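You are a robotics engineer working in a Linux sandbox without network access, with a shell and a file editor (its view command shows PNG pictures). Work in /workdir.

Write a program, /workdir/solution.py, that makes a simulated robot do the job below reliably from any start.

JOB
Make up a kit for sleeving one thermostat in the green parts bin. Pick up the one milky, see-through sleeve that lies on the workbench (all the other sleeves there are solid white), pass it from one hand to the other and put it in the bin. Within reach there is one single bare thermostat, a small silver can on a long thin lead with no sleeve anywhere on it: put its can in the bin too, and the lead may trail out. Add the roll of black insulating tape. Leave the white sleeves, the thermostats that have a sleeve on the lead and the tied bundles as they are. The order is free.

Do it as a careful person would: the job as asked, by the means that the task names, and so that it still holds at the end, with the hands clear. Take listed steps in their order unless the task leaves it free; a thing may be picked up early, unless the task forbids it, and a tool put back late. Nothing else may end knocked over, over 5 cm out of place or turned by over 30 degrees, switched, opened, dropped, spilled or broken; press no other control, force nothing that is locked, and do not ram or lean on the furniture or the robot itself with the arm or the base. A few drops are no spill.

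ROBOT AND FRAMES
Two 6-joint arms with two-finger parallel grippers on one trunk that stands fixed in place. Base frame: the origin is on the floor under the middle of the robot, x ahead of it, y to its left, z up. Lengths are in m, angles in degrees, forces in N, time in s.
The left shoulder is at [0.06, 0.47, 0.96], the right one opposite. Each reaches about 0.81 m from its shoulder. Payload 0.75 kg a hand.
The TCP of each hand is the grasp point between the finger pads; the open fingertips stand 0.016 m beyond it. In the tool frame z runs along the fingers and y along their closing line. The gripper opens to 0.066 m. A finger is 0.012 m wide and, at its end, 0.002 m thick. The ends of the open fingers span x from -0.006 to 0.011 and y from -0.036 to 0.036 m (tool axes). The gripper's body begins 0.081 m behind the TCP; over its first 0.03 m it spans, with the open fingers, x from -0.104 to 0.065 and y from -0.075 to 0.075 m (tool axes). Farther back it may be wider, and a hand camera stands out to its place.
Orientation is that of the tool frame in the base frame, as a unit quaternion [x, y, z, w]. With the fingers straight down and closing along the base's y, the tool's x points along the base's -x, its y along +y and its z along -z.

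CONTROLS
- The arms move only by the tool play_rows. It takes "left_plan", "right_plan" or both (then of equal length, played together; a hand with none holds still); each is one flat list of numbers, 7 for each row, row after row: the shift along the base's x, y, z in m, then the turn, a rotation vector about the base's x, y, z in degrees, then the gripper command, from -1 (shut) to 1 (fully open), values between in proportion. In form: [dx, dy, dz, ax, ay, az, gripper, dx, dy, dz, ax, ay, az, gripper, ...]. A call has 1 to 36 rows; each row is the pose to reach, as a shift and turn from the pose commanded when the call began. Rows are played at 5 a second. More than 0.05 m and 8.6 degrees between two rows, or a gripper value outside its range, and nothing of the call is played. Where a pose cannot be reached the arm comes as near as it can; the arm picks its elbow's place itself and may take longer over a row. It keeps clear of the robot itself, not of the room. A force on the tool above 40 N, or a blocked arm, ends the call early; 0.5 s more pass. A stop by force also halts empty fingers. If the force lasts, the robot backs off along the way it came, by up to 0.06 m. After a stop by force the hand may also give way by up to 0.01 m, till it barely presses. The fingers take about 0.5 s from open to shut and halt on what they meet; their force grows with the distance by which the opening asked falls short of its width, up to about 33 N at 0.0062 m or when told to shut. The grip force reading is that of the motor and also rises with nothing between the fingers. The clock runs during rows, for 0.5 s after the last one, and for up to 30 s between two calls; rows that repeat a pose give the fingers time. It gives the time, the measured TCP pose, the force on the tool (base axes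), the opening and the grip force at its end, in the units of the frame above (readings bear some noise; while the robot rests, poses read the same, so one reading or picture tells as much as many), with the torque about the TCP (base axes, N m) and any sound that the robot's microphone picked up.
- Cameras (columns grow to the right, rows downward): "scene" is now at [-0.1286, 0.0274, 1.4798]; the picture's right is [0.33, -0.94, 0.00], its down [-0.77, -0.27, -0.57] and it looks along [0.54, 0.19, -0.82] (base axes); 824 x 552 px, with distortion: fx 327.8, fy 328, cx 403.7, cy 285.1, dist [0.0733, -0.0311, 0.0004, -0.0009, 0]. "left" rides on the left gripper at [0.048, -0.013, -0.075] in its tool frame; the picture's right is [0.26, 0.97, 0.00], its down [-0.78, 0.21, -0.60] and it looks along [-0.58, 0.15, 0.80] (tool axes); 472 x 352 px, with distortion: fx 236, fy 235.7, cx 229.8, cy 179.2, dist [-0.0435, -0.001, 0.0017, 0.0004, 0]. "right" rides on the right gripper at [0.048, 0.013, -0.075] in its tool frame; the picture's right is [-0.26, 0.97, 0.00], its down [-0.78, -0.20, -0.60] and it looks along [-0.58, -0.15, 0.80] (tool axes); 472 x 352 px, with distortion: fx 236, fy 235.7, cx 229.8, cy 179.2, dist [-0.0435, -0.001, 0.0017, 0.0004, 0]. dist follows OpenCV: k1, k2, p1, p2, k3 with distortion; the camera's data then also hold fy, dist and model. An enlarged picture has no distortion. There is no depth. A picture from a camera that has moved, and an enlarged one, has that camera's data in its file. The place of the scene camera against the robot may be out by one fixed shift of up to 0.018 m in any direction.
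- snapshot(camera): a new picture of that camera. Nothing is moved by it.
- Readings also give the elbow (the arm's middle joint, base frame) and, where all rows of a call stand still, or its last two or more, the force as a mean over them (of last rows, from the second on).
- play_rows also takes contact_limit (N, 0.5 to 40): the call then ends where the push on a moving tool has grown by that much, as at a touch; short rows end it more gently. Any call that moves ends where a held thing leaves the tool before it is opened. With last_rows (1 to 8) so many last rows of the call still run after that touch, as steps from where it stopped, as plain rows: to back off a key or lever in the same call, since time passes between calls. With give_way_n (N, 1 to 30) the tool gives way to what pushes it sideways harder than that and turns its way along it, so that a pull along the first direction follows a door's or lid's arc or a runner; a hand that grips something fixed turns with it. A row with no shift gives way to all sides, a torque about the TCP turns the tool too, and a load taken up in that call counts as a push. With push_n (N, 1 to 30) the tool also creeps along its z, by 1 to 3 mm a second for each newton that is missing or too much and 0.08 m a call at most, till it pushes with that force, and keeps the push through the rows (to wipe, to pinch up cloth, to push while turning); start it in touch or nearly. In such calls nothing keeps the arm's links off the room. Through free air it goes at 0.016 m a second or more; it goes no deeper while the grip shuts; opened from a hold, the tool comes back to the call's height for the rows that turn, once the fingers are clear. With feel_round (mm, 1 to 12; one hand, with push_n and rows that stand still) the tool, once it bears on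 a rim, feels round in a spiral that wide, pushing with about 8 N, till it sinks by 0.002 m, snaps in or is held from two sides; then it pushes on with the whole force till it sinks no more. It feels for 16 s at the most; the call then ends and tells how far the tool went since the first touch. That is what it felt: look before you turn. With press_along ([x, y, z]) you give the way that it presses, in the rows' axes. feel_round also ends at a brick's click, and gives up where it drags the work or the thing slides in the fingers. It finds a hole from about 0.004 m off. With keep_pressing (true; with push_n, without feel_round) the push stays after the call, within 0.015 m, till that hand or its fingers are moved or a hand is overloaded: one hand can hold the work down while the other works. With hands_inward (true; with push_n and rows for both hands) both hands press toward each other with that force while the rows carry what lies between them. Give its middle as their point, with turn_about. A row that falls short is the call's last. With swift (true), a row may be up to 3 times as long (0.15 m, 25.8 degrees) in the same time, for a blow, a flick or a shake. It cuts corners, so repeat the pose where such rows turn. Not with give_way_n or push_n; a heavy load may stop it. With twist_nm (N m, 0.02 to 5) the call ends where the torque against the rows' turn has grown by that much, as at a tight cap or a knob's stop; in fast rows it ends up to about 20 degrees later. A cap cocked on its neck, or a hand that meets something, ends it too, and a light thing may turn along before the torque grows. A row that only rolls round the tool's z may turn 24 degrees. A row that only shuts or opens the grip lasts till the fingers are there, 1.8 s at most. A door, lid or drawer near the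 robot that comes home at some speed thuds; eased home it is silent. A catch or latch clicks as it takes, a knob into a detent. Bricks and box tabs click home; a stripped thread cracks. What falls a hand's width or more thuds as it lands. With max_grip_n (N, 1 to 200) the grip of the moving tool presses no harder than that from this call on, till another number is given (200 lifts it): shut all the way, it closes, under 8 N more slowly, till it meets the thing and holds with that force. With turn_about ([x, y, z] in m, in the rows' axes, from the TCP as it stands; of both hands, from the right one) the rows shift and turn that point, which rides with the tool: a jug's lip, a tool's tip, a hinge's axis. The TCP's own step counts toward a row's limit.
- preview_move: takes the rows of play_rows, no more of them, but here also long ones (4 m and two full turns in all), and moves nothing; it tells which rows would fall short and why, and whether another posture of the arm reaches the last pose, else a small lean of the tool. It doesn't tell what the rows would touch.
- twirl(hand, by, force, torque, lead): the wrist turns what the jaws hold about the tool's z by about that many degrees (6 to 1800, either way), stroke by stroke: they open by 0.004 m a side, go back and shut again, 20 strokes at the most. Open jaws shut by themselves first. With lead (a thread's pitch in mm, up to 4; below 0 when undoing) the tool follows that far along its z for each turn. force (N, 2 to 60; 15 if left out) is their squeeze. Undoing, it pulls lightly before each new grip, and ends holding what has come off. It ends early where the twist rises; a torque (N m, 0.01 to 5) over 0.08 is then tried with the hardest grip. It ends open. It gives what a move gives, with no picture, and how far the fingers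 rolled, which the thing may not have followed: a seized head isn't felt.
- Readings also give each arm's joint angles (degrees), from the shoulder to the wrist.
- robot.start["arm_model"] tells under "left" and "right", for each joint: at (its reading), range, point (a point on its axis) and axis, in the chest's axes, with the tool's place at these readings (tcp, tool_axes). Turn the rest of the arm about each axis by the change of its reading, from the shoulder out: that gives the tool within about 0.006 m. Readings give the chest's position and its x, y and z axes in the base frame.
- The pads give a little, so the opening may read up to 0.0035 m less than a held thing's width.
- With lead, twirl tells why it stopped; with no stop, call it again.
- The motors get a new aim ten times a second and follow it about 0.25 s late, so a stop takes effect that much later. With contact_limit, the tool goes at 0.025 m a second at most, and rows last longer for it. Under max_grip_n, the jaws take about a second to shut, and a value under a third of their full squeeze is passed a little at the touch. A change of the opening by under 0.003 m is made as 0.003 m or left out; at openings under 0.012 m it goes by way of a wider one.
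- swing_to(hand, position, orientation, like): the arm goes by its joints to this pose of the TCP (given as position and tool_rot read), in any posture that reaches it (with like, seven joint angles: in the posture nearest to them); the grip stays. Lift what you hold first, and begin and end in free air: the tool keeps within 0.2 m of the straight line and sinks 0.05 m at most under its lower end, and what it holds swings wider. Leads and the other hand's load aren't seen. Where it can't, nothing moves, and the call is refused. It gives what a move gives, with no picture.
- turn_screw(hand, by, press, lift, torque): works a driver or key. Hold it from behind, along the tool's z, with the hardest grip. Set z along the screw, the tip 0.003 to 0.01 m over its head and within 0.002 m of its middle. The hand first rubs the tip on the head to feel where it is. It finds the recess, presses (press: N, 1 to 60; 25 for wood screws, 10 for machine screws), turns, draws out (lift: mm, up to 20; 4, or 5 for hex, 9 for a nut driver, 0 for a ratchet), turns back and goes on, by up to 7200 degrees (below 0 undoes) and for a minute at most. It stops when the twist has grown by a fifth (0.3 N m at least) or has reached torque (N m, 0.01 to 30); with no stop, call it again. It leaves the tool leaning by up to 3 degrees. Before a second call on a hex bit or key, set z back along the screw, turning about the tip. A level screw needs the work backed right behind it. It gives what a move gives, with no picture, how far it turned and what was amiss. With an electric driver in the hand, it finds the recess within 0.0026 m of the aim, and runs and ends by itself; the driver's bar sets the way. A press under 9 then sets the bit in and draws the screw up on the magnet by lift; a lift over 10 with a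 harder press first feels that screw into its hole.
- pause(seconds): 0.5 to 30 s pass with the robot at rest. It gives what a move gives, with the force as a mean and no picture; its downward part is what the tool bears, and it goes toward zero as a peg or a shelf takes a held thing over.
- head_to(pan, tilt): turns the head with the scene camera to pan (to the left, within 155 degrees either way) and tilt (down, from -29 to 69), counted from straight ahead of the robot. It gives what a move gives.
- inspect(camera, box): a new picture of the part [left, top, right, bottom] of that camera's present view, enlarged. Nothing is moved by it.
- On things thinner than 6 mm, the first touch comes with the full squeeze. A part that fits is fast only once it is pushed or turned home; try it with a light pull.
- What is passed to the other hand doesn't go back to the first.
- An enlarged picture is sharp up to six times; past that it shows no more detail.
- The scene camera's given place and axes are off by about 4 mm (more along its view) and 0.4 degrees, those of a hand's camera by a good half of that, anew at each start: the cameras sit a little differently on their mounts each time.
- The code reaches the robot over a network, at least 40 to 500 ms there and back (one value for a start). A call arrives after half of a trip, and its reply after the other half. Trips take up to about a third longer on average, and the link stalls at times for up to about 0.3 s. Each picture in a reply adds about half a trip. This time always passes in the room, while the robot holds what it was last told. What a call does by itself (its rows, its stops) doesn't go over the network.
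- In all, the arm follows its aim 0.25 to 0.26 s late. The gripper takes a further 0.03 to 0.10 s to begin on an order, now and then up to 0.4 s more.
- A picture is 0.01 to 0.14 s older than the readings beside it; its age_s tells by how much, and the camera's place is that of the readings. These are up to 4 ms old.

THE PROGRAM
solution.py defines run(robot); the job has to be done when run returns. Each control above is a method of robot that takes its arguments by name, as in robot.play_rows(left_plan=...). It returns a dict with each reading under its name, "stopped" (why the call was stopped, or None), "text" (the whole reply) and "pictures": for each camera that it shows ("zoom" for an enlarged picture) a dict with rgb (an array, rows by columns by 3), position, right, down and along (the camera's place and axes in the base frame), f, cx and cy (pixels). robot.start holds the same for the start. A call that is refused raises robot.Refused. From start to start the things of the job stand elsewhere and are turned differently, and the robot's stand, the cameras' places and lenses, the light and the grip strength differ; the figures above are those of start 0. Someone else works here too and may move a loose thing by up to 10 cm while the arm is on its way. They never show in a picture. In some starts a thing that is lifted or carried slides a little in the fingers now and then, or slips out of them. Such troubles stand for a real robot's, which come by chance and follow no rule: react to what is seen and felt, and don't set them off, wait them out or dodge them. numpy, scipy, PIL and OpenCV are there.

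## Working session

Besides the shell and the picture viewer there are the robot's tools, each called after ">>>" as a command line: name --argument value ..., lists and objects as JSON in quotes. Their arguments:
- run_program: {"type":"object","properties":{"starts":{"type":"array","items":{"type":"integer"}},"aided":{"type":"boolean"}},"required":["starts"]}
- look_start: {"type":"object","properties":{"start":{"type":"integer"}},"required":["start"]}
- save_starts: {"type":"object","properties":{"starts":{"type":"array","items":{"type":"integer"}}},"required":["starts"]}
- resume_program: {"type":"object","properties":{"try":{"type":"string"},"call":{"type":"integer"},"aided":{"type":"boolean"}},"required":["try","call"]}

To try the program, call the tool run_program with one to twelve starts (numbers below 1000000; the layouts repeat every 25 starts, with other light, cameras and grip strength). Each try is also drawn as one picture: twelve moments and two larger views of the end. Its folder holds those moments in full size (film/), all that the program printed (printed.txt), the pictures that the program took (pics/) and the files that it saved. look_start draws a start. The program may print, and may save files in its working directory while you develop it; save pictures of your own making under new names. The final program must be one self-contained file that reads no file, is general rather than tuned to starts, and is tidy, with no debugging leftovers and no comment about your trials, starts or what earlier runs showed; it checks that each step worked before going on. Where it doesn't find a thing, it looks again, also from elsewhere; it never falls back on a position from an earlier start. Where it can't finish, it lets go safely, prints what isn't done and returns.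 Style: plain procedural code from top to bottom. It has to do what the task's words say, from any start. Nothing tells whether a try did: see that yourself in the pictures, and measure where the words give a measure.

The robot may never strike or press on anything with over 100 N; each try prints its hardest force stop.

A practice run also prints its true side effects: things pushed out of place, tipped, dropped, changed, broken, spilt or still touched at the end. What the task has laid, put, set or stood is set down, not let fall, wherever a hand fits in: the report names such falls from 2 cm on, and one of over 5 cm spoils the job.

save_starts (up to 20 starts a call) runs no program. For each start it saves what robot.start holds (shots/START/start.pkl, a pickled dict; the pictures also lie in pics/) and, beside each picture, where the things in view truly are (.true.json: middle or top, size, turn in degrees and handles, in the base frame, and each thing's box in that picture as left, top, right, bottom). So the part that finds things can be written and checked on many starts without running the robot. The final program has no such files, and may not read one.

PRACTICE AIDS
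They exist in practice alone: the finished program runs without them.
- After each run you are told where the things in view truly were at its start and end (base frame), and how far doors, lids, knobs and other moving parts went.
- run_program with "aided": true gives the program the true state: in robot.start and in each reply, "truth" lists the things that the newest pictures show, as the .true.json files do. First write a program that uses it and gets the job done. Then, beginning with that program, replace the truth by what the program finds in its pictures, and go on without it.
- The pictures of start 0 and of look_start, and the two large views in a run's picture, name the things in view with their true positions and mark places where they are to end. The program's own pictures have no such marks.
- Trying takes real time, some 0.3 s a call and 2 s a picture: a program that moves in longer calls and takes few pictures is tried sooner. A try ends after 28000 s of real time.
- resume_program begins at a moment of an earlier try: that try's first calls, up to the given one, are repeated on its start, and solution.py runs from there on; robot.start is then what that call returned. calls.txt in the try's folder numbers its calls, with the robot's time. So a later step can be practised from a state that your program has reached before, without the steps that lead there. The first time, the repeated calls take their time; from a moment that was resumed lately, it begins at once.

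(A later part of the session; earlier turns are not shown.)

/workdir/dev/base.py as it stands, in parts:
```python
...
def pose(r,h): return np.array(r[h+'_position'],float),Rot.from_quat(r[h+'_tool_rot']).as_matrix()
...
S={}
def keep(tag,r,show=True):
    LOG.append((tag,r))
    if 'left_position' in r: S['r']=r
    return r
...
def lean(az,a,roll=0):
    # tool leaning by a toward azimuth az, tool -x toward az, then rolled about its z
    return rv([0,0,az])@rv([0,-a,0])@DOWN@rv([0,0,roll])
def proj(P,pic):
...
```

View /workdir/view/a.png

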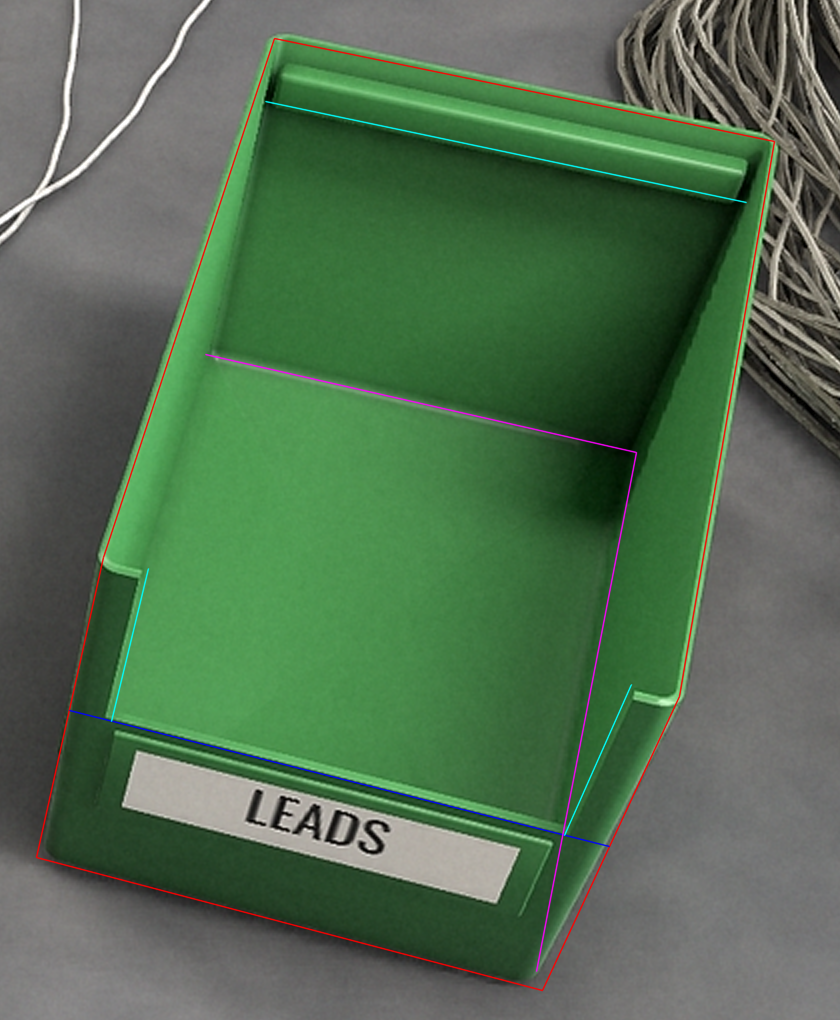

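```bash
cd /workdir; cat > dev/geo.py <<'EOF'
import numpy as np
from scipy.spatial.transform import Rotation as Rot
from scipy.spatial import ConvexHull
DOWN=np.array([[-1.,0,0],[0,1,0],[0,0,-1]])
def rv(v): return Rot.from_rotvec(np.radians(v)).as_matrix()
def edges(V,step=0.008):
    V=np.array(V,float); H=ConvexHull(V); out=[V]
    E=set()
    for i,(s,nb) in enumerate(zip(H.simplices,H.neighbors)):
        for k in range(3):
            if abs(H.equations[i,:3]@H.equations[nb[k],:3])<0.9999:
                E.add(tuple(sorted(np.delete(s,k))))
    for a,b in E:
        n=int(np.linalg.norm(V[a]-V[b])/step)+1
        out.append(V[a]+np.outer(np.arange(1,n)/n,V[b]-V[a]))
    return np.vstack(out)
def box(x,y,z): return [[a,b,c] for a in x for b in y for c in z]
def hand_points(hand,opening):
    s=1 if hand=='right' else -1
    parts=[box([-.021,.021],[-.076,.076],[-.077,-.1])+box([-.036,.036],[-.015,.015],[-.097,-.1]),
      box([-.03,.024],[-.017,.017],[-.1,-.137]),
      [[x,y,z] for x,z in [(-.104,-.096),(-.117,-.122),(-.077,-.14),(-.064,-.115)] for y in (-.021,.021)],
      [[x,y,z] for x,z in [(-.036,-.085),(-.03,-.137),(-.077,-.14),(-.07,-.115)] for y in (-.018,.018)],
      box([.047,.069],[s*.005,s*.026],[-.075,-.098]),
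      box([.02,.05],[s*.005,s*.02],[-.085,-.095]),
      box([-.027,.027],[-.027,.027],[-.137,-.225])]
    for t in (-1,1):
        o=opening/2
        parts.append(box([-.004,.008],[t*o,t*(o+.003)],[.016])+box([-.028,.028],[t*(o+.003),t*(o+.028)],[-.048])+box([-.021,.021],[t*(o+.003),t*(o+.028)],[-.077]))
    return np.vstack([edges(p) for p in parts])
BOXES=np.array([[[-.1175,.071,0],[.1175,.075,.125]],[[-.1175,-.075,0],[.1175,-.071,.125]],
  [[.1135,-.075,0],[.1175,.075,.125]],[[.098,-.075,.1],[.1175,.075,.118]],[[-.1175,-.075,0],[-.1135,.075,.066]],
  [[-.1175,.062,0],[-.1135,.075,.125]],[[-.1175,-.075,0],[-.1135,-.062,.125]]])
def clear(P):
    c=BOXES.mean(1);h=(BOXES[:,1]-BOXES[:,0])/2
    d=np.abs(P[...,None,:]-c)-h
    return (np.linalg.norm(np.maximum(d,0),axis=-1)+np.minimum(d.max(-1),0)).min(-1)
SH={'left':np.array([.06,.47,.96]),'right':np.array([.06,-.47,.96])}
def maxreach(dz):
    # horizontal reach of wrist at height dz over the shoulder
    return np.minimum(np.sqrt(np.maximum(0.597**2-dz**2,0)),0.299+np.sqrt(np.maximum(0.09-(0.06-dz)**2*(dz<0.06),0)))
def reach_margin(hand,p,R):
    w=p-0.2*R[...,:,2]-SH[hand]
    return maxreach(w[...,2])-np.hypot(w[...,0],w[...,1])
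EOF
cat > dev/feas.py <<'EOF'
import sys; sys.path.insert(0,'dev')
from geo import *
from scipy.optimize import differential_evolution
def study(hand,bx,by,c,opening=0.025,seed=0):
    G=hand_points(hand,opening); b=np.array([bx,by,0.78])
    def f(X):
        x,y,h,lx,ly,roll=X
        R=Rot.from_rotvec(np.radians(np.stack([ly,-lx,lx*0],-1))).as_matrix()@Rot.from_rotvec(np.radians(np.stack([roll*0,roll*0,roll],-1))).as_matrix()@DOWN
        tip=np.stack([x,y,h],-1); p=tip-0.016*R[:,:,2]
        P=np.einsum('nij,kj->nki',R,G)+p[:,None]
        cl=clear(P).min(1)
        low=P[...,2].min(1)
        rm=reach_margin(hand,p+b,R)
        return h+10*np.maximum(c-cl,0)+10*np.maximum(-rm,0)+10*np.maximum(0.003-low,0)
    r=differential_evolution(f,[(-.1,.1),(-.06,.06),(0.006,.12),(-10,70),(-60,60),(-180,180)],vectorized=True,updating='deferred',seed=seed,popsize=12,maxiter=150,tol=1e-3,polish=False)
    return r
for hand in ['left','right']:
  for bx,by in [(.58,.03),(.58,-.02),(.58,-.07),(.58,-.12),(.63,-.02)]:
    rs=sorted([study(hand,bx,by,0.007,seed=s) for s in range(2)],key=lambda r:r.fun)
    print(hand,bx,by,[(round(r.fun*1000,1),np.round(r.x*[1000,1000,1000,1,1,1]).tolist()) for r in rs],flush=True)
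EOF
time python3 dev/feas.py
```

```text
left 0.58 0.03 [(np.float64(6.1), [-40.0, -31.0, 6.0, 10.0, -20.0, -64.0]), (np.float64(16.2), [-31.0, 26.0, 16.0, 26.0, 9.0, 74.0])]
left 0.58 -0.02 [(np.float64(39.4), [-42.0, -16.0, 39.0, 27.0, -14.0, 67.0]), (np.float64(39.8), [-48.0, -12.0, 40.0, 26.0, -12.0, 74.0])]
left 0.58 -0.07 [(np.float64(58.5), [-54.0, -11.0, 59.0, 32.0, -21.0, 103.0]), (np.float64(88.3), [-92.0, 45.0, 10.0, 23.0, -4.0, 65.0])]
left 0.58 -0.12 [(np.float64(64.9), [-86.0, -7.0, 65.0, 40.0, -24.0, 162.0]), (np.float64(65.4), [-85.0, -7.0, 65.0, 42.0, -23.0, 163.0])]
left 0.63 -0.02 [(np.float64(48.6), [-66.0, 2.0, 49.0, 36.0, -8.0, 172.0]), (np.float64(48.8), [-66.0, 0.0, 49.0, 35.0, -9.0, -8.0])]
right 0.58 0.03 [(np.float64(42.6), [-40.0, 42.0, 43.0, 26.0, 26.0, 55.0]), (np.float64(45.9), [-47.0, -3.0, 46.0, 28.0, 10.0, -109.0])]
right 0.58 -0.02 [(np.float64(21.0), [-29.0, -23.0, 21.0, 29.0, -7.0, -73.0]), (np.float64(21.4), [-31.0, -20.0, 21.0, 27.0, -5.0, -71.0])]
right 0.58 -0.07 [(np.float64(6.0), [-51.0, 37.0, 6.0, 5.0, 14.0, 79.0]), (np.float64(6.0), [-57.0, 35.0, 6.0, 2.0, 16.0, 89.0])]
right 0.58 -0.12 [(np.float64(6.0), [-14.0, 33.0, 6.0, 4.0, 15.0, 67.0]), (np.float64(6.0), [-32.0, 34.0, 6.0, 3.0, 16.0, 70.0])]
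right 0.63 -0.02 [(np.float64(41.9), [-48.0, -0.0, 42.0, 29.0, 8.0, -78.0]), (np.float64(42.3), [-48.0, -12.0, 42.0, 26.0, 7.0, -111.0])]
real	1m46.634s
user	1m36.607s
sys	0m9.503s
```

```bash
cd /workdir; cat > dev/kin.py <<'EOF'
SIDE={'left':-1,'right':1}
SHOULDER={'left':np.array([.06,.47,.96]),'right':np.array([.06,-.47,.96])}
def fk(h,q,jac=False):
    s=SIDE[h]
    R=np.eye(3);p=SHOULDER[h].copy();ax=[];pt=[]
    for a,v,link in [(q[0],[0,0,s],[0,0,0]),(q[1],[0,1,0],[.06,0,.3]),(q[2]-90,[0,1,0],[.3,0,0]),(q[3],[s,0,0],[0,0,0]),(q[4],[0,1,0],[0,0,0]),(q[5],[s,0,0],[.1998,0,0])]:
        v=np.array(v,float);ax.append(R@v);pt.append(p.copy())
        R=R@rv(v*a);p=p+R@link
    R=R@np.array([[0,0,1.],[0,1,0],[-1,0,0]])
    if jac: return p,R,np.array([np.r_[np.cross(a,p-c),a] for a,c in zip(ax,pt)]).T
    return p,R
def ik(h,p,R):
    s=SIDE[h];w=p-.1998*R[:,2]-SHOULDER[h]
    az=np.arctan2(w[1],w[0]);r=np.hypot(w[0],w[1]);d=np.linalg.norm(w);a=np.hypot(.06,.3)
    up=np.arctan2(w[2],r)+np.arccos(np.clip((a*a+d*d-.09)/(2*a*d),-1,1))
    fore=-np.arctan2(w[2]-a*np.sin(up),r-a*np.cos(up))
    q1=90-np.degrees(up+np.arctan2(.06,.3))
    M=(rv([0,0,np.degrees(az)])@rv([0,np.degrees(fore),0])).T@R@np.array([[0,0,1.],[0,1,0],[-1,0,0]]).T
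    e=Rot.from_matrix(M).as_euler('XYX',degrees=True)
    return np.array([s*np.degrees(az),q1,np.degrees(fore)+90-q1,s*e[0],e[1],s*e[2]])
def joints(r,h): return np.delete(np.array(r[h+'_joint angles']),2)
EOF
cat dev/base.py dev/kin.py > solution.py; cat >> solution.py <<'EOF'
def run(robot):
    r=robot.start
    cmd={h:pose(r,h) for h in SIDE}
    data=[]
    rng=np.random.default_rng(1)
    def go(T,hold):
        n=1;D={}
        for h in SIDE:
            d=T[h][0]-cmd[h][0];w=np.degrees(Rot.from_matrix(T[h][1]@cmd[h][1].T).as_rotvec());D[h]=(d,w)
            n=int(max(n,np.ceil(np.linalg.norm(d)/.02),np.ceil(np.linalg.norm(w)/5)))
        r=robot.play_rows(**{h+'_plan':[float(x) for i in list(range(1,n+1))+[n]*hold for x in list(D[h][0]*i/n)+list(D[h][1]*i/n)+[1]] for h in SIDE})
        for h in SIDE: cmd[h]=T[h]
        data.append((dict(cmd),{k:v for k,v in r.items() if k!='pictures'}))
        if r['stopped']: print(r['text'])
    data.append((dict(cmd),{k:v for k,v in r.items() if k!='pictures'}))
    for base,a in [([.4,.25,1.0],0),([.55,.2,.99],20),([.66,.2,.99],35)]:
        p=np.array(base);R=lean(-25,a)
        M=np.diag([1,-1,1])
        go({'left':(p,R),'right':(M@p,M@R@M)},1)
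        for k in range(16):
            sc=[0.002,0.006,0.02,0.0][k%4]
            p2=p+rng.normal(size=3)*sc*.6;R2=rv(rng.normal(size=3)*sc*200)@R
            go({'left':(p2,R2),'right':(M@p2,M@R2@M)},1)
    pickle.dump(data,open('log.pkl','wb'))
EOF
```

```text
(no output)
```

>>> run_program --starts '[0,1]'

```text
start 0: the program ran to its end; ended at 63 s after 51 calls; force stops 0; side effects: none; picture: runs/005_start0/film.png
truly, at the start (base frame, m): milky sleeve middle [0.524, 0.14, 0.782], turned -90.0 degrees; green parts bin middle [0.58, -0.02, 0.842], turned -90.0 degrees; thermostat middle [0.617, 0.164, 0.789], turned -104.0 degrees; insulating tape middle [0.456, 0.133, 0.789], turned -114.0 degrees; half-sleeved thermostat middle [0.402, 0.071, 0.789], turned 4.0 degrees; sleeved thermostat middle [0.438, 0.227, 0.789], turned -102.0 degrees; lead wire middle [0.39, 0.303, 0.782]; half-fitted sleeve middle [0.382, 0.313, 0.782], turned 84.0 degrees; sleeved thermostat middle [0.472, 0.243, 0.789], turned -82.0 degrees; sleeved thermostat middle [0.463, 0.286, 0.789], turned -76.0 degrees; fitted sleeve middle [0.491, 0.225, 0.785], turned 5.0 degrees; sleeved thermostat middle [0.489, 0.272, 0.789], turned -130.0 degrees; sleeved thermostat middle [0.451, 0.33, 0.789], turned -90.0 degrees; fitted sleeve middle [0.526, 0.253, 0.785], turned 12.0 degrees; fitted sleeve middle [0.537, 0.248, 0.788], turned -20.0 degrees; fitted sleeve middle [0.517, 0.29, 0.785], turned 0.0 degrees
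truly, at the end (base frame, m): milky sleeve middle [0.524, 0.14, 0.782], turned -90.0 degrees; green parts bin middle [0.58, -0.02, 0.842], turned -90.0 degrees; thermostat middle [0.617, 0.164, 0.789], turned -104.0 degrees; insulating tape middle [0.456, 0.133, 0.789], turned -114.0 degrees; thermostat bundle middle [0.79, -0.204, 0.837], turned -90.0 degrees; lead wire middle [0.67, 0.227, 0.782]; lead wire middle [0.694, 0.172, 0.783]; lead wire middle [0.672, 0.26, 0.782]; lead wire middle [0.692, 0.26, 0.782]; lead wire middle [0.705, 0.253, 0.782]; sleeve middle [0.718, 0.307, 0.789], turned -48.0 degrees; fitted sleeve middle [0.537, 0.248, 0.788], turned -20.0 degrees; thermostat bundle middle [0.794, -0.32, 0.839], turned -90.0 degrees; sleeve middle [0.752, 0.313, 0.789], turned -13.0 degrees; sleeve middle [0.748, 0.329, 0.798], turned 124.0 degrees; sleeve middle [0.717, 0.343, 0.797], turned -37.0 degrees

start 1: the program ran to its end; ended at 61 s after 51 calls; force stops 0; side effects: none; picture: runs/005_start1/film.png
truly, at the start (base frame, m): milky sleeve middle [0.524, 0.14, 0.782], turned -90.0 degrees; green parts bin middle [0.58, -0.02, 0.842], turned -90.0 degrees; thermostat middle [0.617, 0.164, 0.789], turned -104.0 degrees; insulating tape middle [0.45, 0.138, 0.789], turned 66.0 degrees; sleeved thermostat middle [0.438, 0.227, 0.789], turned -102.0 degrees; lead wire middle [0.39, 0.303, 0.782]; half-sleeved thermostat middle [0.402, 0.071, 0.789], turned 4.0 degrees; half-fitted sleeve middle [0.382, 0.313, 0.782], turned 84.0 degrees; sleeved thermostat middle [0.472, 0.243, 0.789], turned -82.0 degrees; sleeved thermostat middle [0.463, 0.286, 0.789], turned -76.0 degrees; fitted sleeve middle [0.491, 0.225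, 0.785], turned 5.0 degrees; sleeved thermostat middle [0.451, 0.33, 0.789], turned -90.0 degrees; sleeved thermostat middle [0.489, 0.272, 0.789], turned -130.0 degrees; fitted sleeve middle [0.526, 0.253, 0.785], turned 12.0 degrees; fitted sleeve middle [0.517, 0.29, 0.785], turned 0.0 degrees; fitted sleeve middle [0.537, 0.248, 0.788], turned -19.0 degrees
truly, at the end (base frame, m): milky sleeve middle [0.524, 0.14, 0.782], turned -90.0 degrees; green parts bin middle [0.58, -0.02, 0.842], turned -90.0 degrees; thermostat middle [0.617, 0.164, 0.789], turned -104.0 degrees; insulating tape middle [0.45, 0.138, 0.789], turned 66.0 degrees; thermostat bundle middle [0.79, -0.204, 0.837], turned -90.0 degrees; lead wire middle [0.67, 0.227, 0.782]; lead wire middle [0.694, 0.172, 0.783]; lead wire middle [0.672, 0.26, 0.782]; lead wire middle [0.692, 0.26, 0.782]; lead wire middle [0.705, 0.254, 0.782]; sleeve middle [0.718, 0.307, 0.789], turned -48.0 degrees; thermostat bundle middle [0.794, -0.32, 0.839], turned -90.0 degrees; fitted sleeve middle [0.537, 0.248, 0.788], turned -19.0 degrees; sleeve middle [0.752, 0.314, 0.789], turned -13.0 degrees; sleeve middle [0.748, 0.329, 0.798], turned 124.0 degrees; sleeve middle [0.717, 0.343, 0.797], turned -37.0 degrees
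```

```bash
cd /workdir; cat > dev/id1.py <<'EOF'
exec(open('dev/base.py').read());exec(open('dev/kin.py').read())
np.set_printoptions(precision=2,suppress=True,linewidth=200)
from scipy.optimize import least_squares
for run in ['005_start0','005_start1']:
  D=pickle.load(open(f'runs/{run}/log.pkl','rb'))
  for h in SIDE:
    QC=[];Q=[];T=[];E=[]
    for cmd,r in D:
        q=ik(h,*pose(r,h)); qc=ik(h,*cmd[h]); p,R,J=fk(h,q,True)
        E.append(q-joints(r,h))
        QC.append(qc);Q.append(q);T.append(J.T@np.r_[r[h+'_ft_force'],r[h+'_torque']])
    QC,Q,T=map(np.array,(QC,Q,T))
    print(run,h,'ik err',np.abs(E).max(0))
    err=QC-Q
    for j in range(6):
        A=np.c_[T[1:,j],np.ones(len(T)-1)];c=np.linalg.lstsq(A,err[1:,j],rcond=None)[0]
        dq=np.diff(Q[:,j]);up=dq>0.3;dn=dq<-0.3
        print('  j',j,'deg/Nm',c,'res',(A@c-err[1:,j]).std().round(3),'up %.2f+-%.2f dn %.2f+-%.2f'%(err[1:,j][up].mean(),err[1:,j][up].std(),err[1:,j][dn].mean(),err[1:,j][dn].std()))
    if run.endswith('0') and h=='left':
        for i in range(1,len(Q)): print(i,np.diff(Q,axis=0)[i-1][[0,1,2,4]],err[i][[0,1,2,4]],T[i][[0,1,2,4]])
EOF
python3 dev/id1.py
```

```text
005_start0 left ik err [0.07 0.21 0.37 0.21 0.22 0.21]
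  j 0 deg/Nm [-0.2   0.45] res 0.135 up 0.63+-0.09 dn 0.34+-0.09
  j 1 deg/Nm [ 0.16 -0.37] res 0.896 up 0.43+-0.27 dn -1.90+-0.46
  j 2 deg/Nm [-0.09 -0.37] res 0.369 up 0.11+-0.29 dn -0.95+-0.46
  j 3 deg/Nm [-0.07 -1.06] res 0.288 up -0.94+-0.22 dn -1.17+-0.27
  j 4 deg/Nm [ 0.05 -0.22] res 0.32 up 0.01+-0.37 dn -0.41+-0.25
  j 5 deg/Nm [-2.66  0.76] res 0.298 up 0.91+-0.24 dn 0.56+-0.23
1 [-17.68   2.47  13.06 -16.65] [ 0.55  0.7   0.16 -0.4 ] [ 0.32 -2.45 -2.47 -0.16]
2 [-0.14  0.05 -0.    0.03] [ 0.22  0.63  0.13 -0.34] [ 0.42 -1.85 -1.85 -0.04]
3 [ 0.03 -0.03  0.54  0.  ] [ 0.69  0.27 -0.07 -0.11] [-0.34 -1.34 -2.36 -1.04]
4 [1.85 0.05 0.72 0.03] [ 0.68  0.6   0.11 -0.15] [-0.43 -1.89 -2.72 -1.1 ]
5 [-1.69  0.04 -0.26 -0.07] [ 0.5   0.6  -0.84 -0.4 ] [0.42 1.42 4.92 2.9 ]
6 [ 0.28 -0.06  0.04 -0.13] [ 0.64  0.37 -0.45 -0.43] [-0.63  0.61  3.28  2.15]
7 [ 0.2   2.9  -3.79  2.56] [ 0.68  0.77 -0.98  0.07] [-0.22  1.65  5.64  2.99]
8 [ 3.7  -2.6   4.5  -6.31] [ 0.67 -1.01  0.02 -0.46] [-0.05 -0.55 -5.51 -3.4 ]
9 [-3.98 -0.03 -0.62  3.28] [ 0.29  0.38 -0.97  0.21] [0.47 1.87 4.8  2.13]
10 [-0.49 -0.05 -0.47  0.7 ] [ 0.39  0.47 -0.62 -0.33] [0.14 0.99 3.8  2.18]
11 [ 0.63 -0.06 -0.26 -0.9 ] [ 0.76  0.46 -0.82 -0.24] [-0.08  1.66  4.81  2.94]
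12 [-2.62  0.07  2.93 -3.25] [ 0.23 -0.41  0.37 -0.5 ] [ 0.09 -1.21 -4.16 -2.02]
13 [ 1.98  0.01 -2.65  3.67] [ 0.8   0.4  -0.52 -0.01] [-0.91  1.54  5.18  2.58]
14 [ 0.21  0.03 -0.08  0.31] [ 0.74  0.17 -0.22 -0.26] [-0.35  0.97  3.    1.35]
15 [ 0.77 -0.02  0.03 -1.21] [ 0.66 -0.58  0.34 -0.45] [-0.25 -1.26 -3.95 -1.94]
16 [-2.74  2.18 -1.76  2.13] [ 0.33  0.34 -0.14 -0.41] [0.39 1.64 5.78 3.01]
17 [ 1.91 -0.37  0.56 -0.46] [ 0.64 -1.41  0.73 -0.78] [-0.34 -0.7  -5.62 -3.4 ]
18 [ -3.15  16.17 -21.23 -15.57] [ 0.28  0.51 -1.09 -0.19] [-0.16  2.55  6.46  4.52]
19 [-0.04  0.12 -0.18 -0.56] [ 0.47  0.27 -0.35 -0.22] [-0.31 -1.76 -0.88  0.27]
20 [-0.15  0.07  0.26 -0.28] [ 0.34 -0.64 -0.26 -0.05] [ 0.39 -0.62 -1.41 -1.07]
21 [-0.02  4.38 -5.86  1.6 ] [ 0.24  0.38 -1.04  0.1 ] [-0.94  3.07  7.17  4.71]
22 [ 0.03 -2.34  4.73 -0.79] [ 0.45 -1.72 -0.04 -0.17] [-0.21 -1.34 -6.71 -4.82]
23 [-0.03 -0.03 -0.83  1.09] [ 0.4  -0.33 -1.12  0.29] [0.45 3.82 5.97 3.17]
24 [-0.02 -1.39  3.91 -3.25] [ 0.51 -1.82  0.07 -0.33] [-0.27 -0.89 -6.2  -4.45]
25 [-1.41 -1.47  2.72 -3.11] [ 0.36 -1.94  0.27 -0.58] [ 0.11 -0.9  -6.62 -4.61]
26 [ 1.39  0.57 -4.66  4.8 ] [ 0.51  0.59 -1.17  0.3 ] [-0.38  1.29  4.48  3.25]
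27 [ 0.04  0.46 -0.83  0.87] [ 0.46  0.44 -0.84 -0.22] [-0.05  2.17  6.02  3.96]
28 [ 0.02 -0.05  0.28 -2.  ] [ 0.51  0.44 -0.12 -0.22] [-0.29 -3.63 -3.79 -1.36]
29 [-0.05 -0.02  4.28 -0.05] [ 0.32  0.08 -0.46  0.27] [ 0.66 -2.64 -4.24 -2.34]
30 [ 0.05  0.02 -3.48  1.06] [ 0.46  0.18 -1.44  0.42] [0.15 3.36 6.04 3.34]
31 [-0.    0.04 -0.13  0.09] [ 0.54  0.02 -1.11  0.27] [-0.07  2.46  5.1   2.98]
32 [-0.04  0.01  1.62 -0.58] [ 0.14 -1.33 -0.16 -0.38] [ 0.07 -1.21 -5.95 -4.11]
33 [  1.93   7.57 -14.51  13.98] [ 0.62  0.64 -1.1   0.1 ] [-1.06  3.58  7.62  5.29]
34 [ -1.78  -5.42  11.37 -12.61] [ 0.35 -2.02  0.21 -0.45] [ 0.51 -0.66 -6.31 -4.8 ]
35 [ -5.34  11.49 -18.29  -9.38] [ 0.36  0.35 -0.88 -0.62] [0.62 2.66 6.72 5.47]
36 [ 0.05  1.13 -2.03  0.67] [ 0.36  0.14 -0.57 -0.34] [0.1  3.29 7.43 5.69]
37 [ 0.88  0.36 -1.7   1.12] [ 0.63 -0.05 -0.31 -0.46] [-0.4   4.64  8.06  5.85]
38 [ 1.51 -1.35 10.78 -8.03] [ 0.6  -2.14 -0.37  0.26] [-0.16 -1.06 -6.62 -5.1 ]
39 [-2.33 -0.   -6.69  5.26] [ 0.25  0.21 -1.24  0.37] [-0.46  3.4   6.62  4.72]
40 [ 0.02 -0.08  0.16 -0.17] [ 0.37  0.08 -0.9   0.14] [-0.21 -0.62  0.35  0.69]
41 [ 0.02  0.05  2.76 -3.18] [ 0.46 -1.46 -0.01 -0.4 ] [-0.59 -2.49 -6.12 -4.34]
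42 [ 0.11 -0.39  0.84  1.96] [ 0.49 -2.44 -0.06 -0.61] [-0.23  1.92 -1.96 -2.66]
43 [-0.11  0.13 -3.77  1.66] [ 0.21  0.5  -1.24  0.09] [0.86 1.71 5.27 4.36]
44 [-0.34  0.31 -0.55  0.42] [ 0.25  0.64 -1.7   0.64] [0.94 3.5  7.35 5.37]
45 [ 0.11 -0.03  2.98 -1.76] [ 0.61 -1.81  0.29 -0.73] [-0.42 -2.63 -6.75 -4.98]
46 [ 0.71 -0.01 -0.06 -3.45] [ 0.45 -1.21 -1.   -0.25] [-0.36  4.36  5.02  3.05]
47 [-0.59  0.13 -2.93  4.9 ] [ 0.32  0.1  -0.69 -0.02] [0.45 3.15 7.31 5.5 ]
48 [ 0.    0.77 -1.58  1.41] [ 0.35 -0.13 -0.21 -0.54] [0.48 3.12 6.71 5.09]
49 [ 0.73 -0.08  2.23 -1.45] [ 0.52 -0.74  0.36 -0.76] [ 0.24 -3.16 -4.79 -2.99]
50 [ -1.13   6.62 -11.43   7.66] [ 0.26  0.74 -2.07  0.74] [0.86 4.32 7.73 6.37]
51 [ 0.2  -4.62  9.56 -6.87] [ 0.52 -2.59  0.53 -0.77] [-0.49 -2.01 -7.23 -6.01]
005_start0 right ik err [0.06 0.25 0.42 0.14 0.3  0.21]
  j 0 deg/Nm [-0.16  0.55] res 0.147 up 0.68+-0.13 dn 0.40+-0.07
  j 1 deg/Nm [ 0.3  -0.58] res 0.787 up 0.57+-0.45 dn -1.77+-0.46
  j 2 deg/Nm [-0.09 -0.28] res 0.413 up 0.16+-0.30 dn -0.66+-0.52
  j 3 deg/Nm [-0.45 -1.31] res 0.373 up -1.16+-0.41 dn -1.39+-0.33
  j 4 deg/Nm [ 0.07 -0.42] res 0.4 up -0.16+-0.40 dn -0.71+-0.29
  j 5 deg/Nm [-1.31  0.99] res 0.375 up 1.10+-0.27 dn 0.76+-0.32
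005_start1 left ik err [0.08 0.26 0.43 0.18 0.31 0.22]
  j 0 deg/Nm [-0.29  0.31] res 0.147 up 0.54+-0.11 dn 0.12+-0.13
  j 1 deg/Nm [ 0.18 -0.48] res 0.891 up 0.39+-0.22 dn -2.04+-0.32
  j 2 deg/Nm [-0.09 -0.43] res 0.36 up -0.01+-0.22 dn -1.01+-0.42
  j 3 deg/Nm [ 0.03 -0.9 ] res 0.301 up -0.75+-0.25 dn -1.03+-0.25
  j 4 deg/Nm [ 0.05 -0.15] res 0.326 up 0.18+-0.34 dn -0.34+-0.24
  j 5 deg/Nm [-0.54  0.63] res 0.377 up 0.81+-0.31 dn 0.37+-0.33
005_start1 right ik err [0.09 0.26 0.48 0.16 0.33 0.18]
  j 0 deg/Nm [-0.21  0.6 ] res 0.126 up 0.74+-0.08 dn 0.42+-0.08
  j 1 deg/Nm [ 0.23 -0.38] res 0.812 up 0.79+-0.35 dn -1.45+-0.39
  j 2 deg/Nm [-0.09 -0.33] res 0.388 up 0.12+-0.27 dn -0.93+-0.48
  j 3 deg/Nm [ 0.1  -1.49] res 0.431 up -1.32+-0.41 dn -1.62+-0.42
  j 4 deg/Nm [ 0.04 -0.41] res 0.336 up -0.14+-0.40 dn -0.61+-0.27
  j 5 deg/Nm [-0.43  1.19] res 0.433 up 1.38+-0.39 dn 0.93+-0.36
```

```bash
cd /workdir; cat > dev/pnp.py <<'EOF'
exec(open('dev/base.py').read());exec(open('dev/kin.py').read())
import json
np.set_printoptions(precision=1,suppress=True,linewidth=200)
from scipy.optimize import least_squares
def shifted(pic,x):
    q=dict(pic);R=rv(x[3:]);q['position']=pic['position']+x[:3]/1000
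    for k in('right','down','along'): q[k]=R@pic[k]
    return q
for s in range(25):
    d=pickle.load(open(f'shots/{s}/start.pkl','rb'))
    line=f'{s:2d} '
    for c in ['scene','left']:
        pic=d['pictures'][c];H,W=pic['rgb'].shape[:2]
        T=[t for t in json.load(open(f'shots/{s}/pics/000_{c}.true.json'))['things'] if 'size' in t and ('thermostat' in t['name'] and 'bundle' not in t['name'] or t['name'] in('green parts bin','milky sleeve'))]
        def f(x):
            q=shifted(pic,x);out=[]
            for t in T:
                C=np.array([[a,b,e] for a in(-1,1) for b in(-1,1) for e in(-1,1)])*np.array(t['size'])/2
                u=proj(C@rv([0,0,t['yaw']]).T+t['centre'],q);b=np.r_[u.min(0),u.max(0)]+.5
                ok=(np.array(t['box'])>0)&(np.array(t['box'])<[W-1,H-1,W-1,H-1])
                out+=list((b-t['box'])*ok)
            return np.r_[out,x[:3]/30,x[3:]/(.5 if c=='scene' else 10)]
        r=least_squares(f,np.zeros(6),loss='soft_l1')
        line+=f'{c} {r.x} rms {np.median(np.abs(r.fun)):.1f} '
        if c=='left':
            p,R=pose(d,c);dt=r.x[:3]+1000*(rv(r.x[3:])-np.eye(3))@(p-pic['position'])
            line+=f' tcp {dt}'
    print(line)
EOF
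python3 dev/pnp.py
```

```text
 0 scene [  8.4 -15.5 -10.5   0.1   0.1  -0. ] rms 0.3 left [-2.2  8.8  9.6 -1.5  1.3 -2.3] rms 0.5  tcp [-3.5  5.   8.2]
 1 scene [ -7.4 -17.3   0.1   0.   -0.1  -0.5] rms 0.3 left [ 1.8 13.3  5.9 -1.8  0.7 -0.3] rms 0.3  tcp [ 0.9 10.6  4.9]
 2 scene [ 7.3  1.6 -1.2  0.1  0.  -0. ] rms 0.3 left [-4.5  7.9  6.4 -1.8  0.3 -1.3] rms 0.5  tcp [-4.6  4.4  5.8]
 3 scene [-6.3 17.3  4.5 -0.  -0.2  0. ] rms 0.4 left [ 3.4  9.2  3.6 -3.   1.8  1.8] rms 0.4  tcp [0.6 6.5 1.6]
 4 scene [ 4.  -4.9 -0.3  0.2 -0.2 -0.3] rms 0.3 left [-3.1  4.  10.8 -5.7  2.1  3. ] rms 0.4  tcp [-6.4 -1.2  8.1]
 5 scene [-7.6 -0.3 -9.2 -0.1 -0.   0.2] rms 0.3 left [ 1.8 -2.2 -1.6  3.2 -0.8  0.9] rms 0.3  tcp [ 2.6  2.7 -0.1]
 6 scene [-2.1  1.5 -8.2  0.3 -0.   0.1] rms 0.3 left [-5.6  4.2  4.  -3.5 -1.1 -3.1] rms 0.3  tcp [-3.7 -2.9  4.3]
 7 scene [-13.3 -11.4   2.7  -0.8  -0.3  -0.2] rms 0.3 left [1.8 7.5 0.1 0.8 0.1 3. ] rms 0.3  tcp [ 0.8 11.   0.2]
 8 scene [-1.5 10.3 -4.5 -0.  -0.2 -0.2] rms 0.3 left [ 3.6 11.9  7.9 -0.2  1.3  0.1] rms 0.4  tcp [ 1.8 11.7  6.8]
 9 scene [-13.    0.3   3.3  -0.2   0.    0.1] rms 0.3 left [-1.9  5.7 11.9 -1.8 -0.2 -2.1] rms 0.5  tcp [-1.2  1.5 11.7]
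10 scene [11.1 -1.8 -8.7  0.2  0.  -0.3] rms 0.4 left [-8.3  4.6 -3.3  0.8 -2.9 -2.3] rms 0.3  tcp [-4.1  3.6 -0.7]
11 scene [-9.7 -4.1  6.5 -0.3  0.  -0.2] rms 0.4 left [-0.1 10.1 11.7 -0.1 -1.3 -1.6] rms 0.5  tcp [ 2.   8.6 12.7]
12 scene [-9.3  6.8  0.2 -0.  -0.1  0.1] rms 0.3 left [ 0.2 11.5  6.  -0.2  0.3 -1.1] rms 0.3  tcp [-0.  10.4  5.7]
13 scene [  3.3  -8.4 -10.    0.1   0.    0. ] rms 0.3 left [-1.   3.8  4.7  0.6 -2.1 -2.3] rms 0.3  tcp [2.2 2.6 6.6]
14 scene [  8.1   5.8 -16.4   0.1  -0.1   0.1] rms 0.4 left [ 0.8 12.5  9.3 -1.6  3.  -3. ] rms 0.4  tcp [-2.6  7.9  6.7]
15 scene [-16.4   3.5   5.7  -0.4  -0.1  -0.1] rms 0.4 left [ 9.1 22.3 12.1 -1.8  4.2  0.1] rms 0.4  tcp [ 3.4 20.   8.4]
16 scene [14.  -9.1 -8.6 -0.1 -0.2  0. ] rms 0.3 left [ 4.4  4.6 17.3 -0.1  2.3 -2.6] rms 0.3  tcp [ 1.9  2.4 15.4]Traceback (most recent call last):
  File "/workdir/dev/pnp.py", line 23, in <module>
    r=least_squares(f,np.zeros(6),loss='soft_l1')
    return func(*args, **kwargs)
    vector_fun = VectorFunction(
        fun_wrapped,
    ...<6 lines>...
        workers=workers
    )
    self._update_fun()
    ~~~~~~~~~~~~~~~~^^
    self.f = self.fun_wrapped(xp_copy(self.x))
             ~~~~~~~~~~~~~~~~^^^^^^^^^^^^^^^^^
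    return np.atleast_1d(self.fun(x))
                         ~~~~~~~~^^^
    return self.f(x, *self.args, **self.kwargs)
           ~~~~~~^^^^^^^^^^^^^^^^^^^^^^^^^^^^^^
  File "/workdir/dev/pnp.py", line 20, in f
    ok=(np.array(t['box'])>0)&(np.array(t['box'])<[W-1,H-1,W-1,H-1])
                 ~^^^^^^^
KeyError: 'box'
```

```bash
cd /workdir; cat > dev/o1.py <<'EOF'
exec(open('dev/base.py').read());exec(open('dev/kin.py').read())
L3=dict(pickle.load(open('runs/003_start0/log.pkl','rb')))
L4=pickle.load(open('runs/004_start0/log.pkl','rb'))
def ortho(pic,s=0.001,z=0.781):
    x,y=np.meshgrid(np.arange(0.8,0.36,-s),np.arange(0.38,-0.02,-s),indexing='ij')
    u=proj(np.c_[x.ravel(),y.ravel(),np.full(x.size,z)],pic).reshape(*x.shape,2).astype('f4')
    return cv2.remap(pic['rgb'][...,::-1],u[...,0],u[...,1],cv2.INTER_LINEAR)
pics=[L3['z1']['pictures']['zoom']]+[x['pictures']['left'] for t,x in L4 if t=='s'][:3]
a=[];b=[]
for p in pics:
    o=ortho(p);a.append(o)
    g=np.log(o.astype('f4').mean(2)+10)
    g=cv2.GaussianBlur(g,(0,0),1.5)-cv2.GaussianBlur(cv2.medianBlur(o.mean(2).astype('u1'),21).astype('f4'),(0,0),2).__add__(10).__array__().astype('f4').__class__.__call__ if 0 else cv2.GaussianBlur(g,(0,0),1.5)-np.log(cv2.GaussianBlur(cv2.medianBlur(o.mean(2).astype('u1'),25).astype('f4'),(0,0),3)+10)
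    b.append(cv2.cvtColor(np.clip(128+g*2000,0,255).astype('u1'),cv2.COLOR_GRAY2BGR))
cv2.imwrite('view/a.png',np.vstack([np.hstack(a),np.hstack(b)]))
EOF
python3 dev/o1.py
```

```text
(no output)
```

View /workdir/view/a.png

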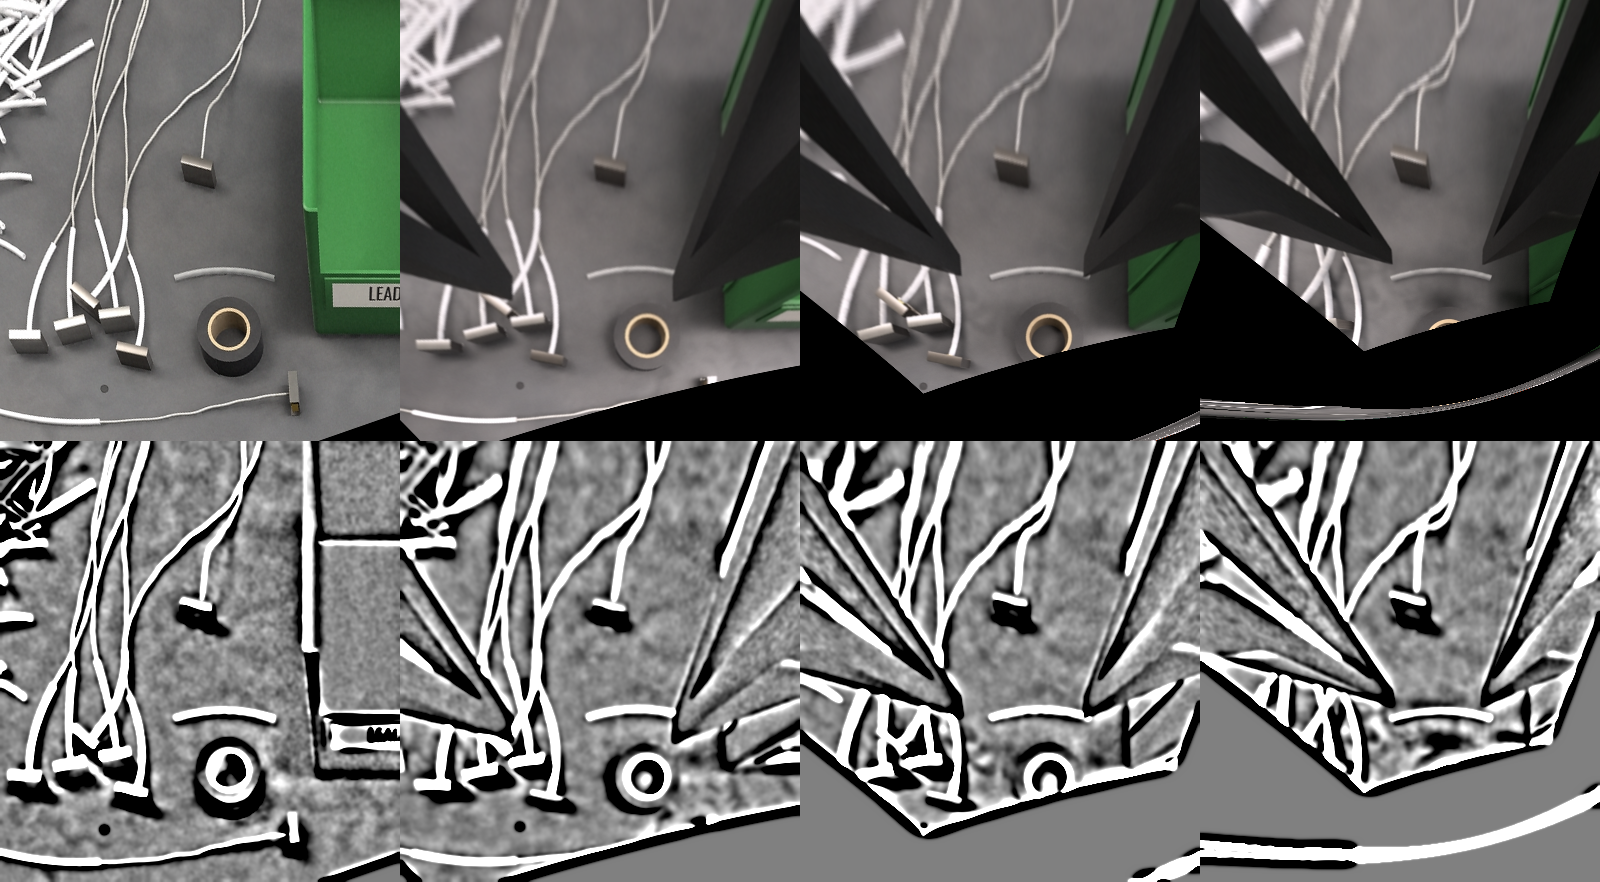

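```bash
cd /workdir; cat > dev/ctl.py <<'EOF'
ARM={}
def near(q,ref):
    q=q.copy();q[[3,5]]+=360*np.round((ref-q)[[3,5]]/360);return q
def init(r):
    S['r']=r
    for h in SIDE:
        ARM[h]=dict(cmd=pose(r,h),grip=1.,way=np.zeros(6),bias=np.array([0,-.7,-.4,0,-.2,0.]),play=np.array([.15,1.15,.5,.12,.22,.18]))
def drive(robot,goals,step=.02,hold=1,learn=True,say=True):
    plans={};n=1;ends={}
    for h,(p,R) in goals.items():
        p0,R0=pose(S['r'],h)
        n=int(max(n,np.ceil(np.linalg.norm(p-p0)/step),np.ceil(np.degrees(Rot.from_matrix(R@R0.T).magnitude())/(step*250))))
    for h,(p,R) in goals.items():
        a=ARM[h];p0,R0=pose(S['r'],h);w=np.degrees(Rot.from_matrix(R@R0.T).as_rotvec())
        ref=near(ik(h,p0,R0),joints(S['r'],h));rows=[]
        for i in list(range(1,n+1))+[n]*hold:
            q=near(ik(h,p0+(p-p0)*i/n,rv(w*i/n)@R0),ref)
            moved=np.abs(q-ref)>.08
            a['way']=np.where(moved,np.sign(q-ref),a['way']);ref=np.where(moved,q,ref)
            pc,Rc=fk(h,q+a['bias']+a['way']*a['play'])
            rows+=list(pc-a['cmd'][0])+list(np.degrees(Rot.from_matrix(Rc@a['cmd'][1].T).as_rotvec()))+[a['grip']]
        plans[h+'_plan']=[float(x) for x in rows];a['cmd']=(pc,Rc);ends[h]=q
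    r=keep('move',robot.play_rows(**plans))
    for h,q in ends.items():
        a=ARM[h];p1,R1=pose(r,h);e=q-near(ik(h,p1,R1),q)
        if r['stopped']: a['cmd']=(p1,R1)
        elif learn:
            a['bias']+=e*np.array([.7,.45,.45,.7,.7,.7]);a['play']=np.maximum(a['play']+e*a['way']*np.array([.1,.35,.35,.1,.1,.1]),0)
        if say: print(h,'err mm',np.round((p1-goals[h][0])*1000,1),'q',np.round(e,2),'b',np.round(a['bias'],2),'pl',np.round(a['play'],2),r['stopped'])
    return r
def look_at(robot,pic,P,f):
    u=proj(np.array(P,float),pic)[0];H,W=pic['rgb'].shape[:2];w=W*pic['f']/f/2;hh=w*H/W
    return robot.inspect(camera='scene',box=[int(u[0]-w),int(u[1]-hh),int(u[0]+w),int(u[1]+hh)])['pictures']['zoom']
EOF
cat dev/base.py dev/kin.py dev/ctl.py > solution.py; cat >> solution.py <<'EOF'
def run(robot):
    init(robot.start)
    b=np.array([t['centre'] for t in robot.start['truth'] if t['name']=='green parts bin'][0])-[.58,-.02,.842]
    drive(robot,{'left':(np.array([.25,.46,1.1]),DOWN),'right':(np.array([.25,-.44,1.1]),DOWN)})
    robot.head_to(pan=6,tilt=45)
    sc=robot.snapshot(camera='scene')['pictures']['scene']
    out={'scene':sc,'tiles':[look_at(robot,sc,P,1700) for P in [[.46,.27,.78],[.46,-.08,.78],[.74,.3,.78],[.74,-.09,.78]]],'hand':[],'b':b}
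    L=[([.40,.16,1.0],lean(0,5),1),([.44,.18,.90],lean(0,5),1),([.58,.18,.88],lean(-14,30),0),([.63,.17,.84],lean(-14,35),-.3),
       ([.52,.19,.9],lean(-80,15),0),([.52,.18,.84],lean(-80,15),-.3),([.45,.17,.92],lean(-60,5,-100),0),([.45,.16,.86],lean(-60,5,-100),-.3),
       ([.42,.12,1.02],lean(-30,15,-60),-1),([.46,.0,1.02],lean(-30,30,0),-1),([.52,-.02,.95],lean(-30,40,0),-1),([.35,.2,1.05],DOWN,1),([.25,.46,1.1],DOWN,1)]
    Rr=[([.35,-.15,1.08],lean(20,15),1),([.44,-.05,1.02],lean(20,28),-1),([.52,-.02,.96],lean(20,35,80),-1),([.42,-.05,1.02],lean(20,25,80),-1),([.42,.08,.98],lean(70,45,0),0)]
    for h,ps in(('left',L),('right',Rr)):
        for i,(p,R,g) in enumerate(ps):
            ARM[h]['grip']=g
            p=np.array(p)+(b if p[0]>.3 else 0)
            drive(robot,{h:(p,R)});r=drive(robot,{h:(p,R)})
            if h=='right' or i<11: out['hand'].append((h,{k:v for k,v in r.items() if k!='pictures'},robot.snapshot(camera=h)['pictures'][h]))
    pickle.dump(out,open('log.pkl','wb'))
EOF
```

```text
(no output)
```

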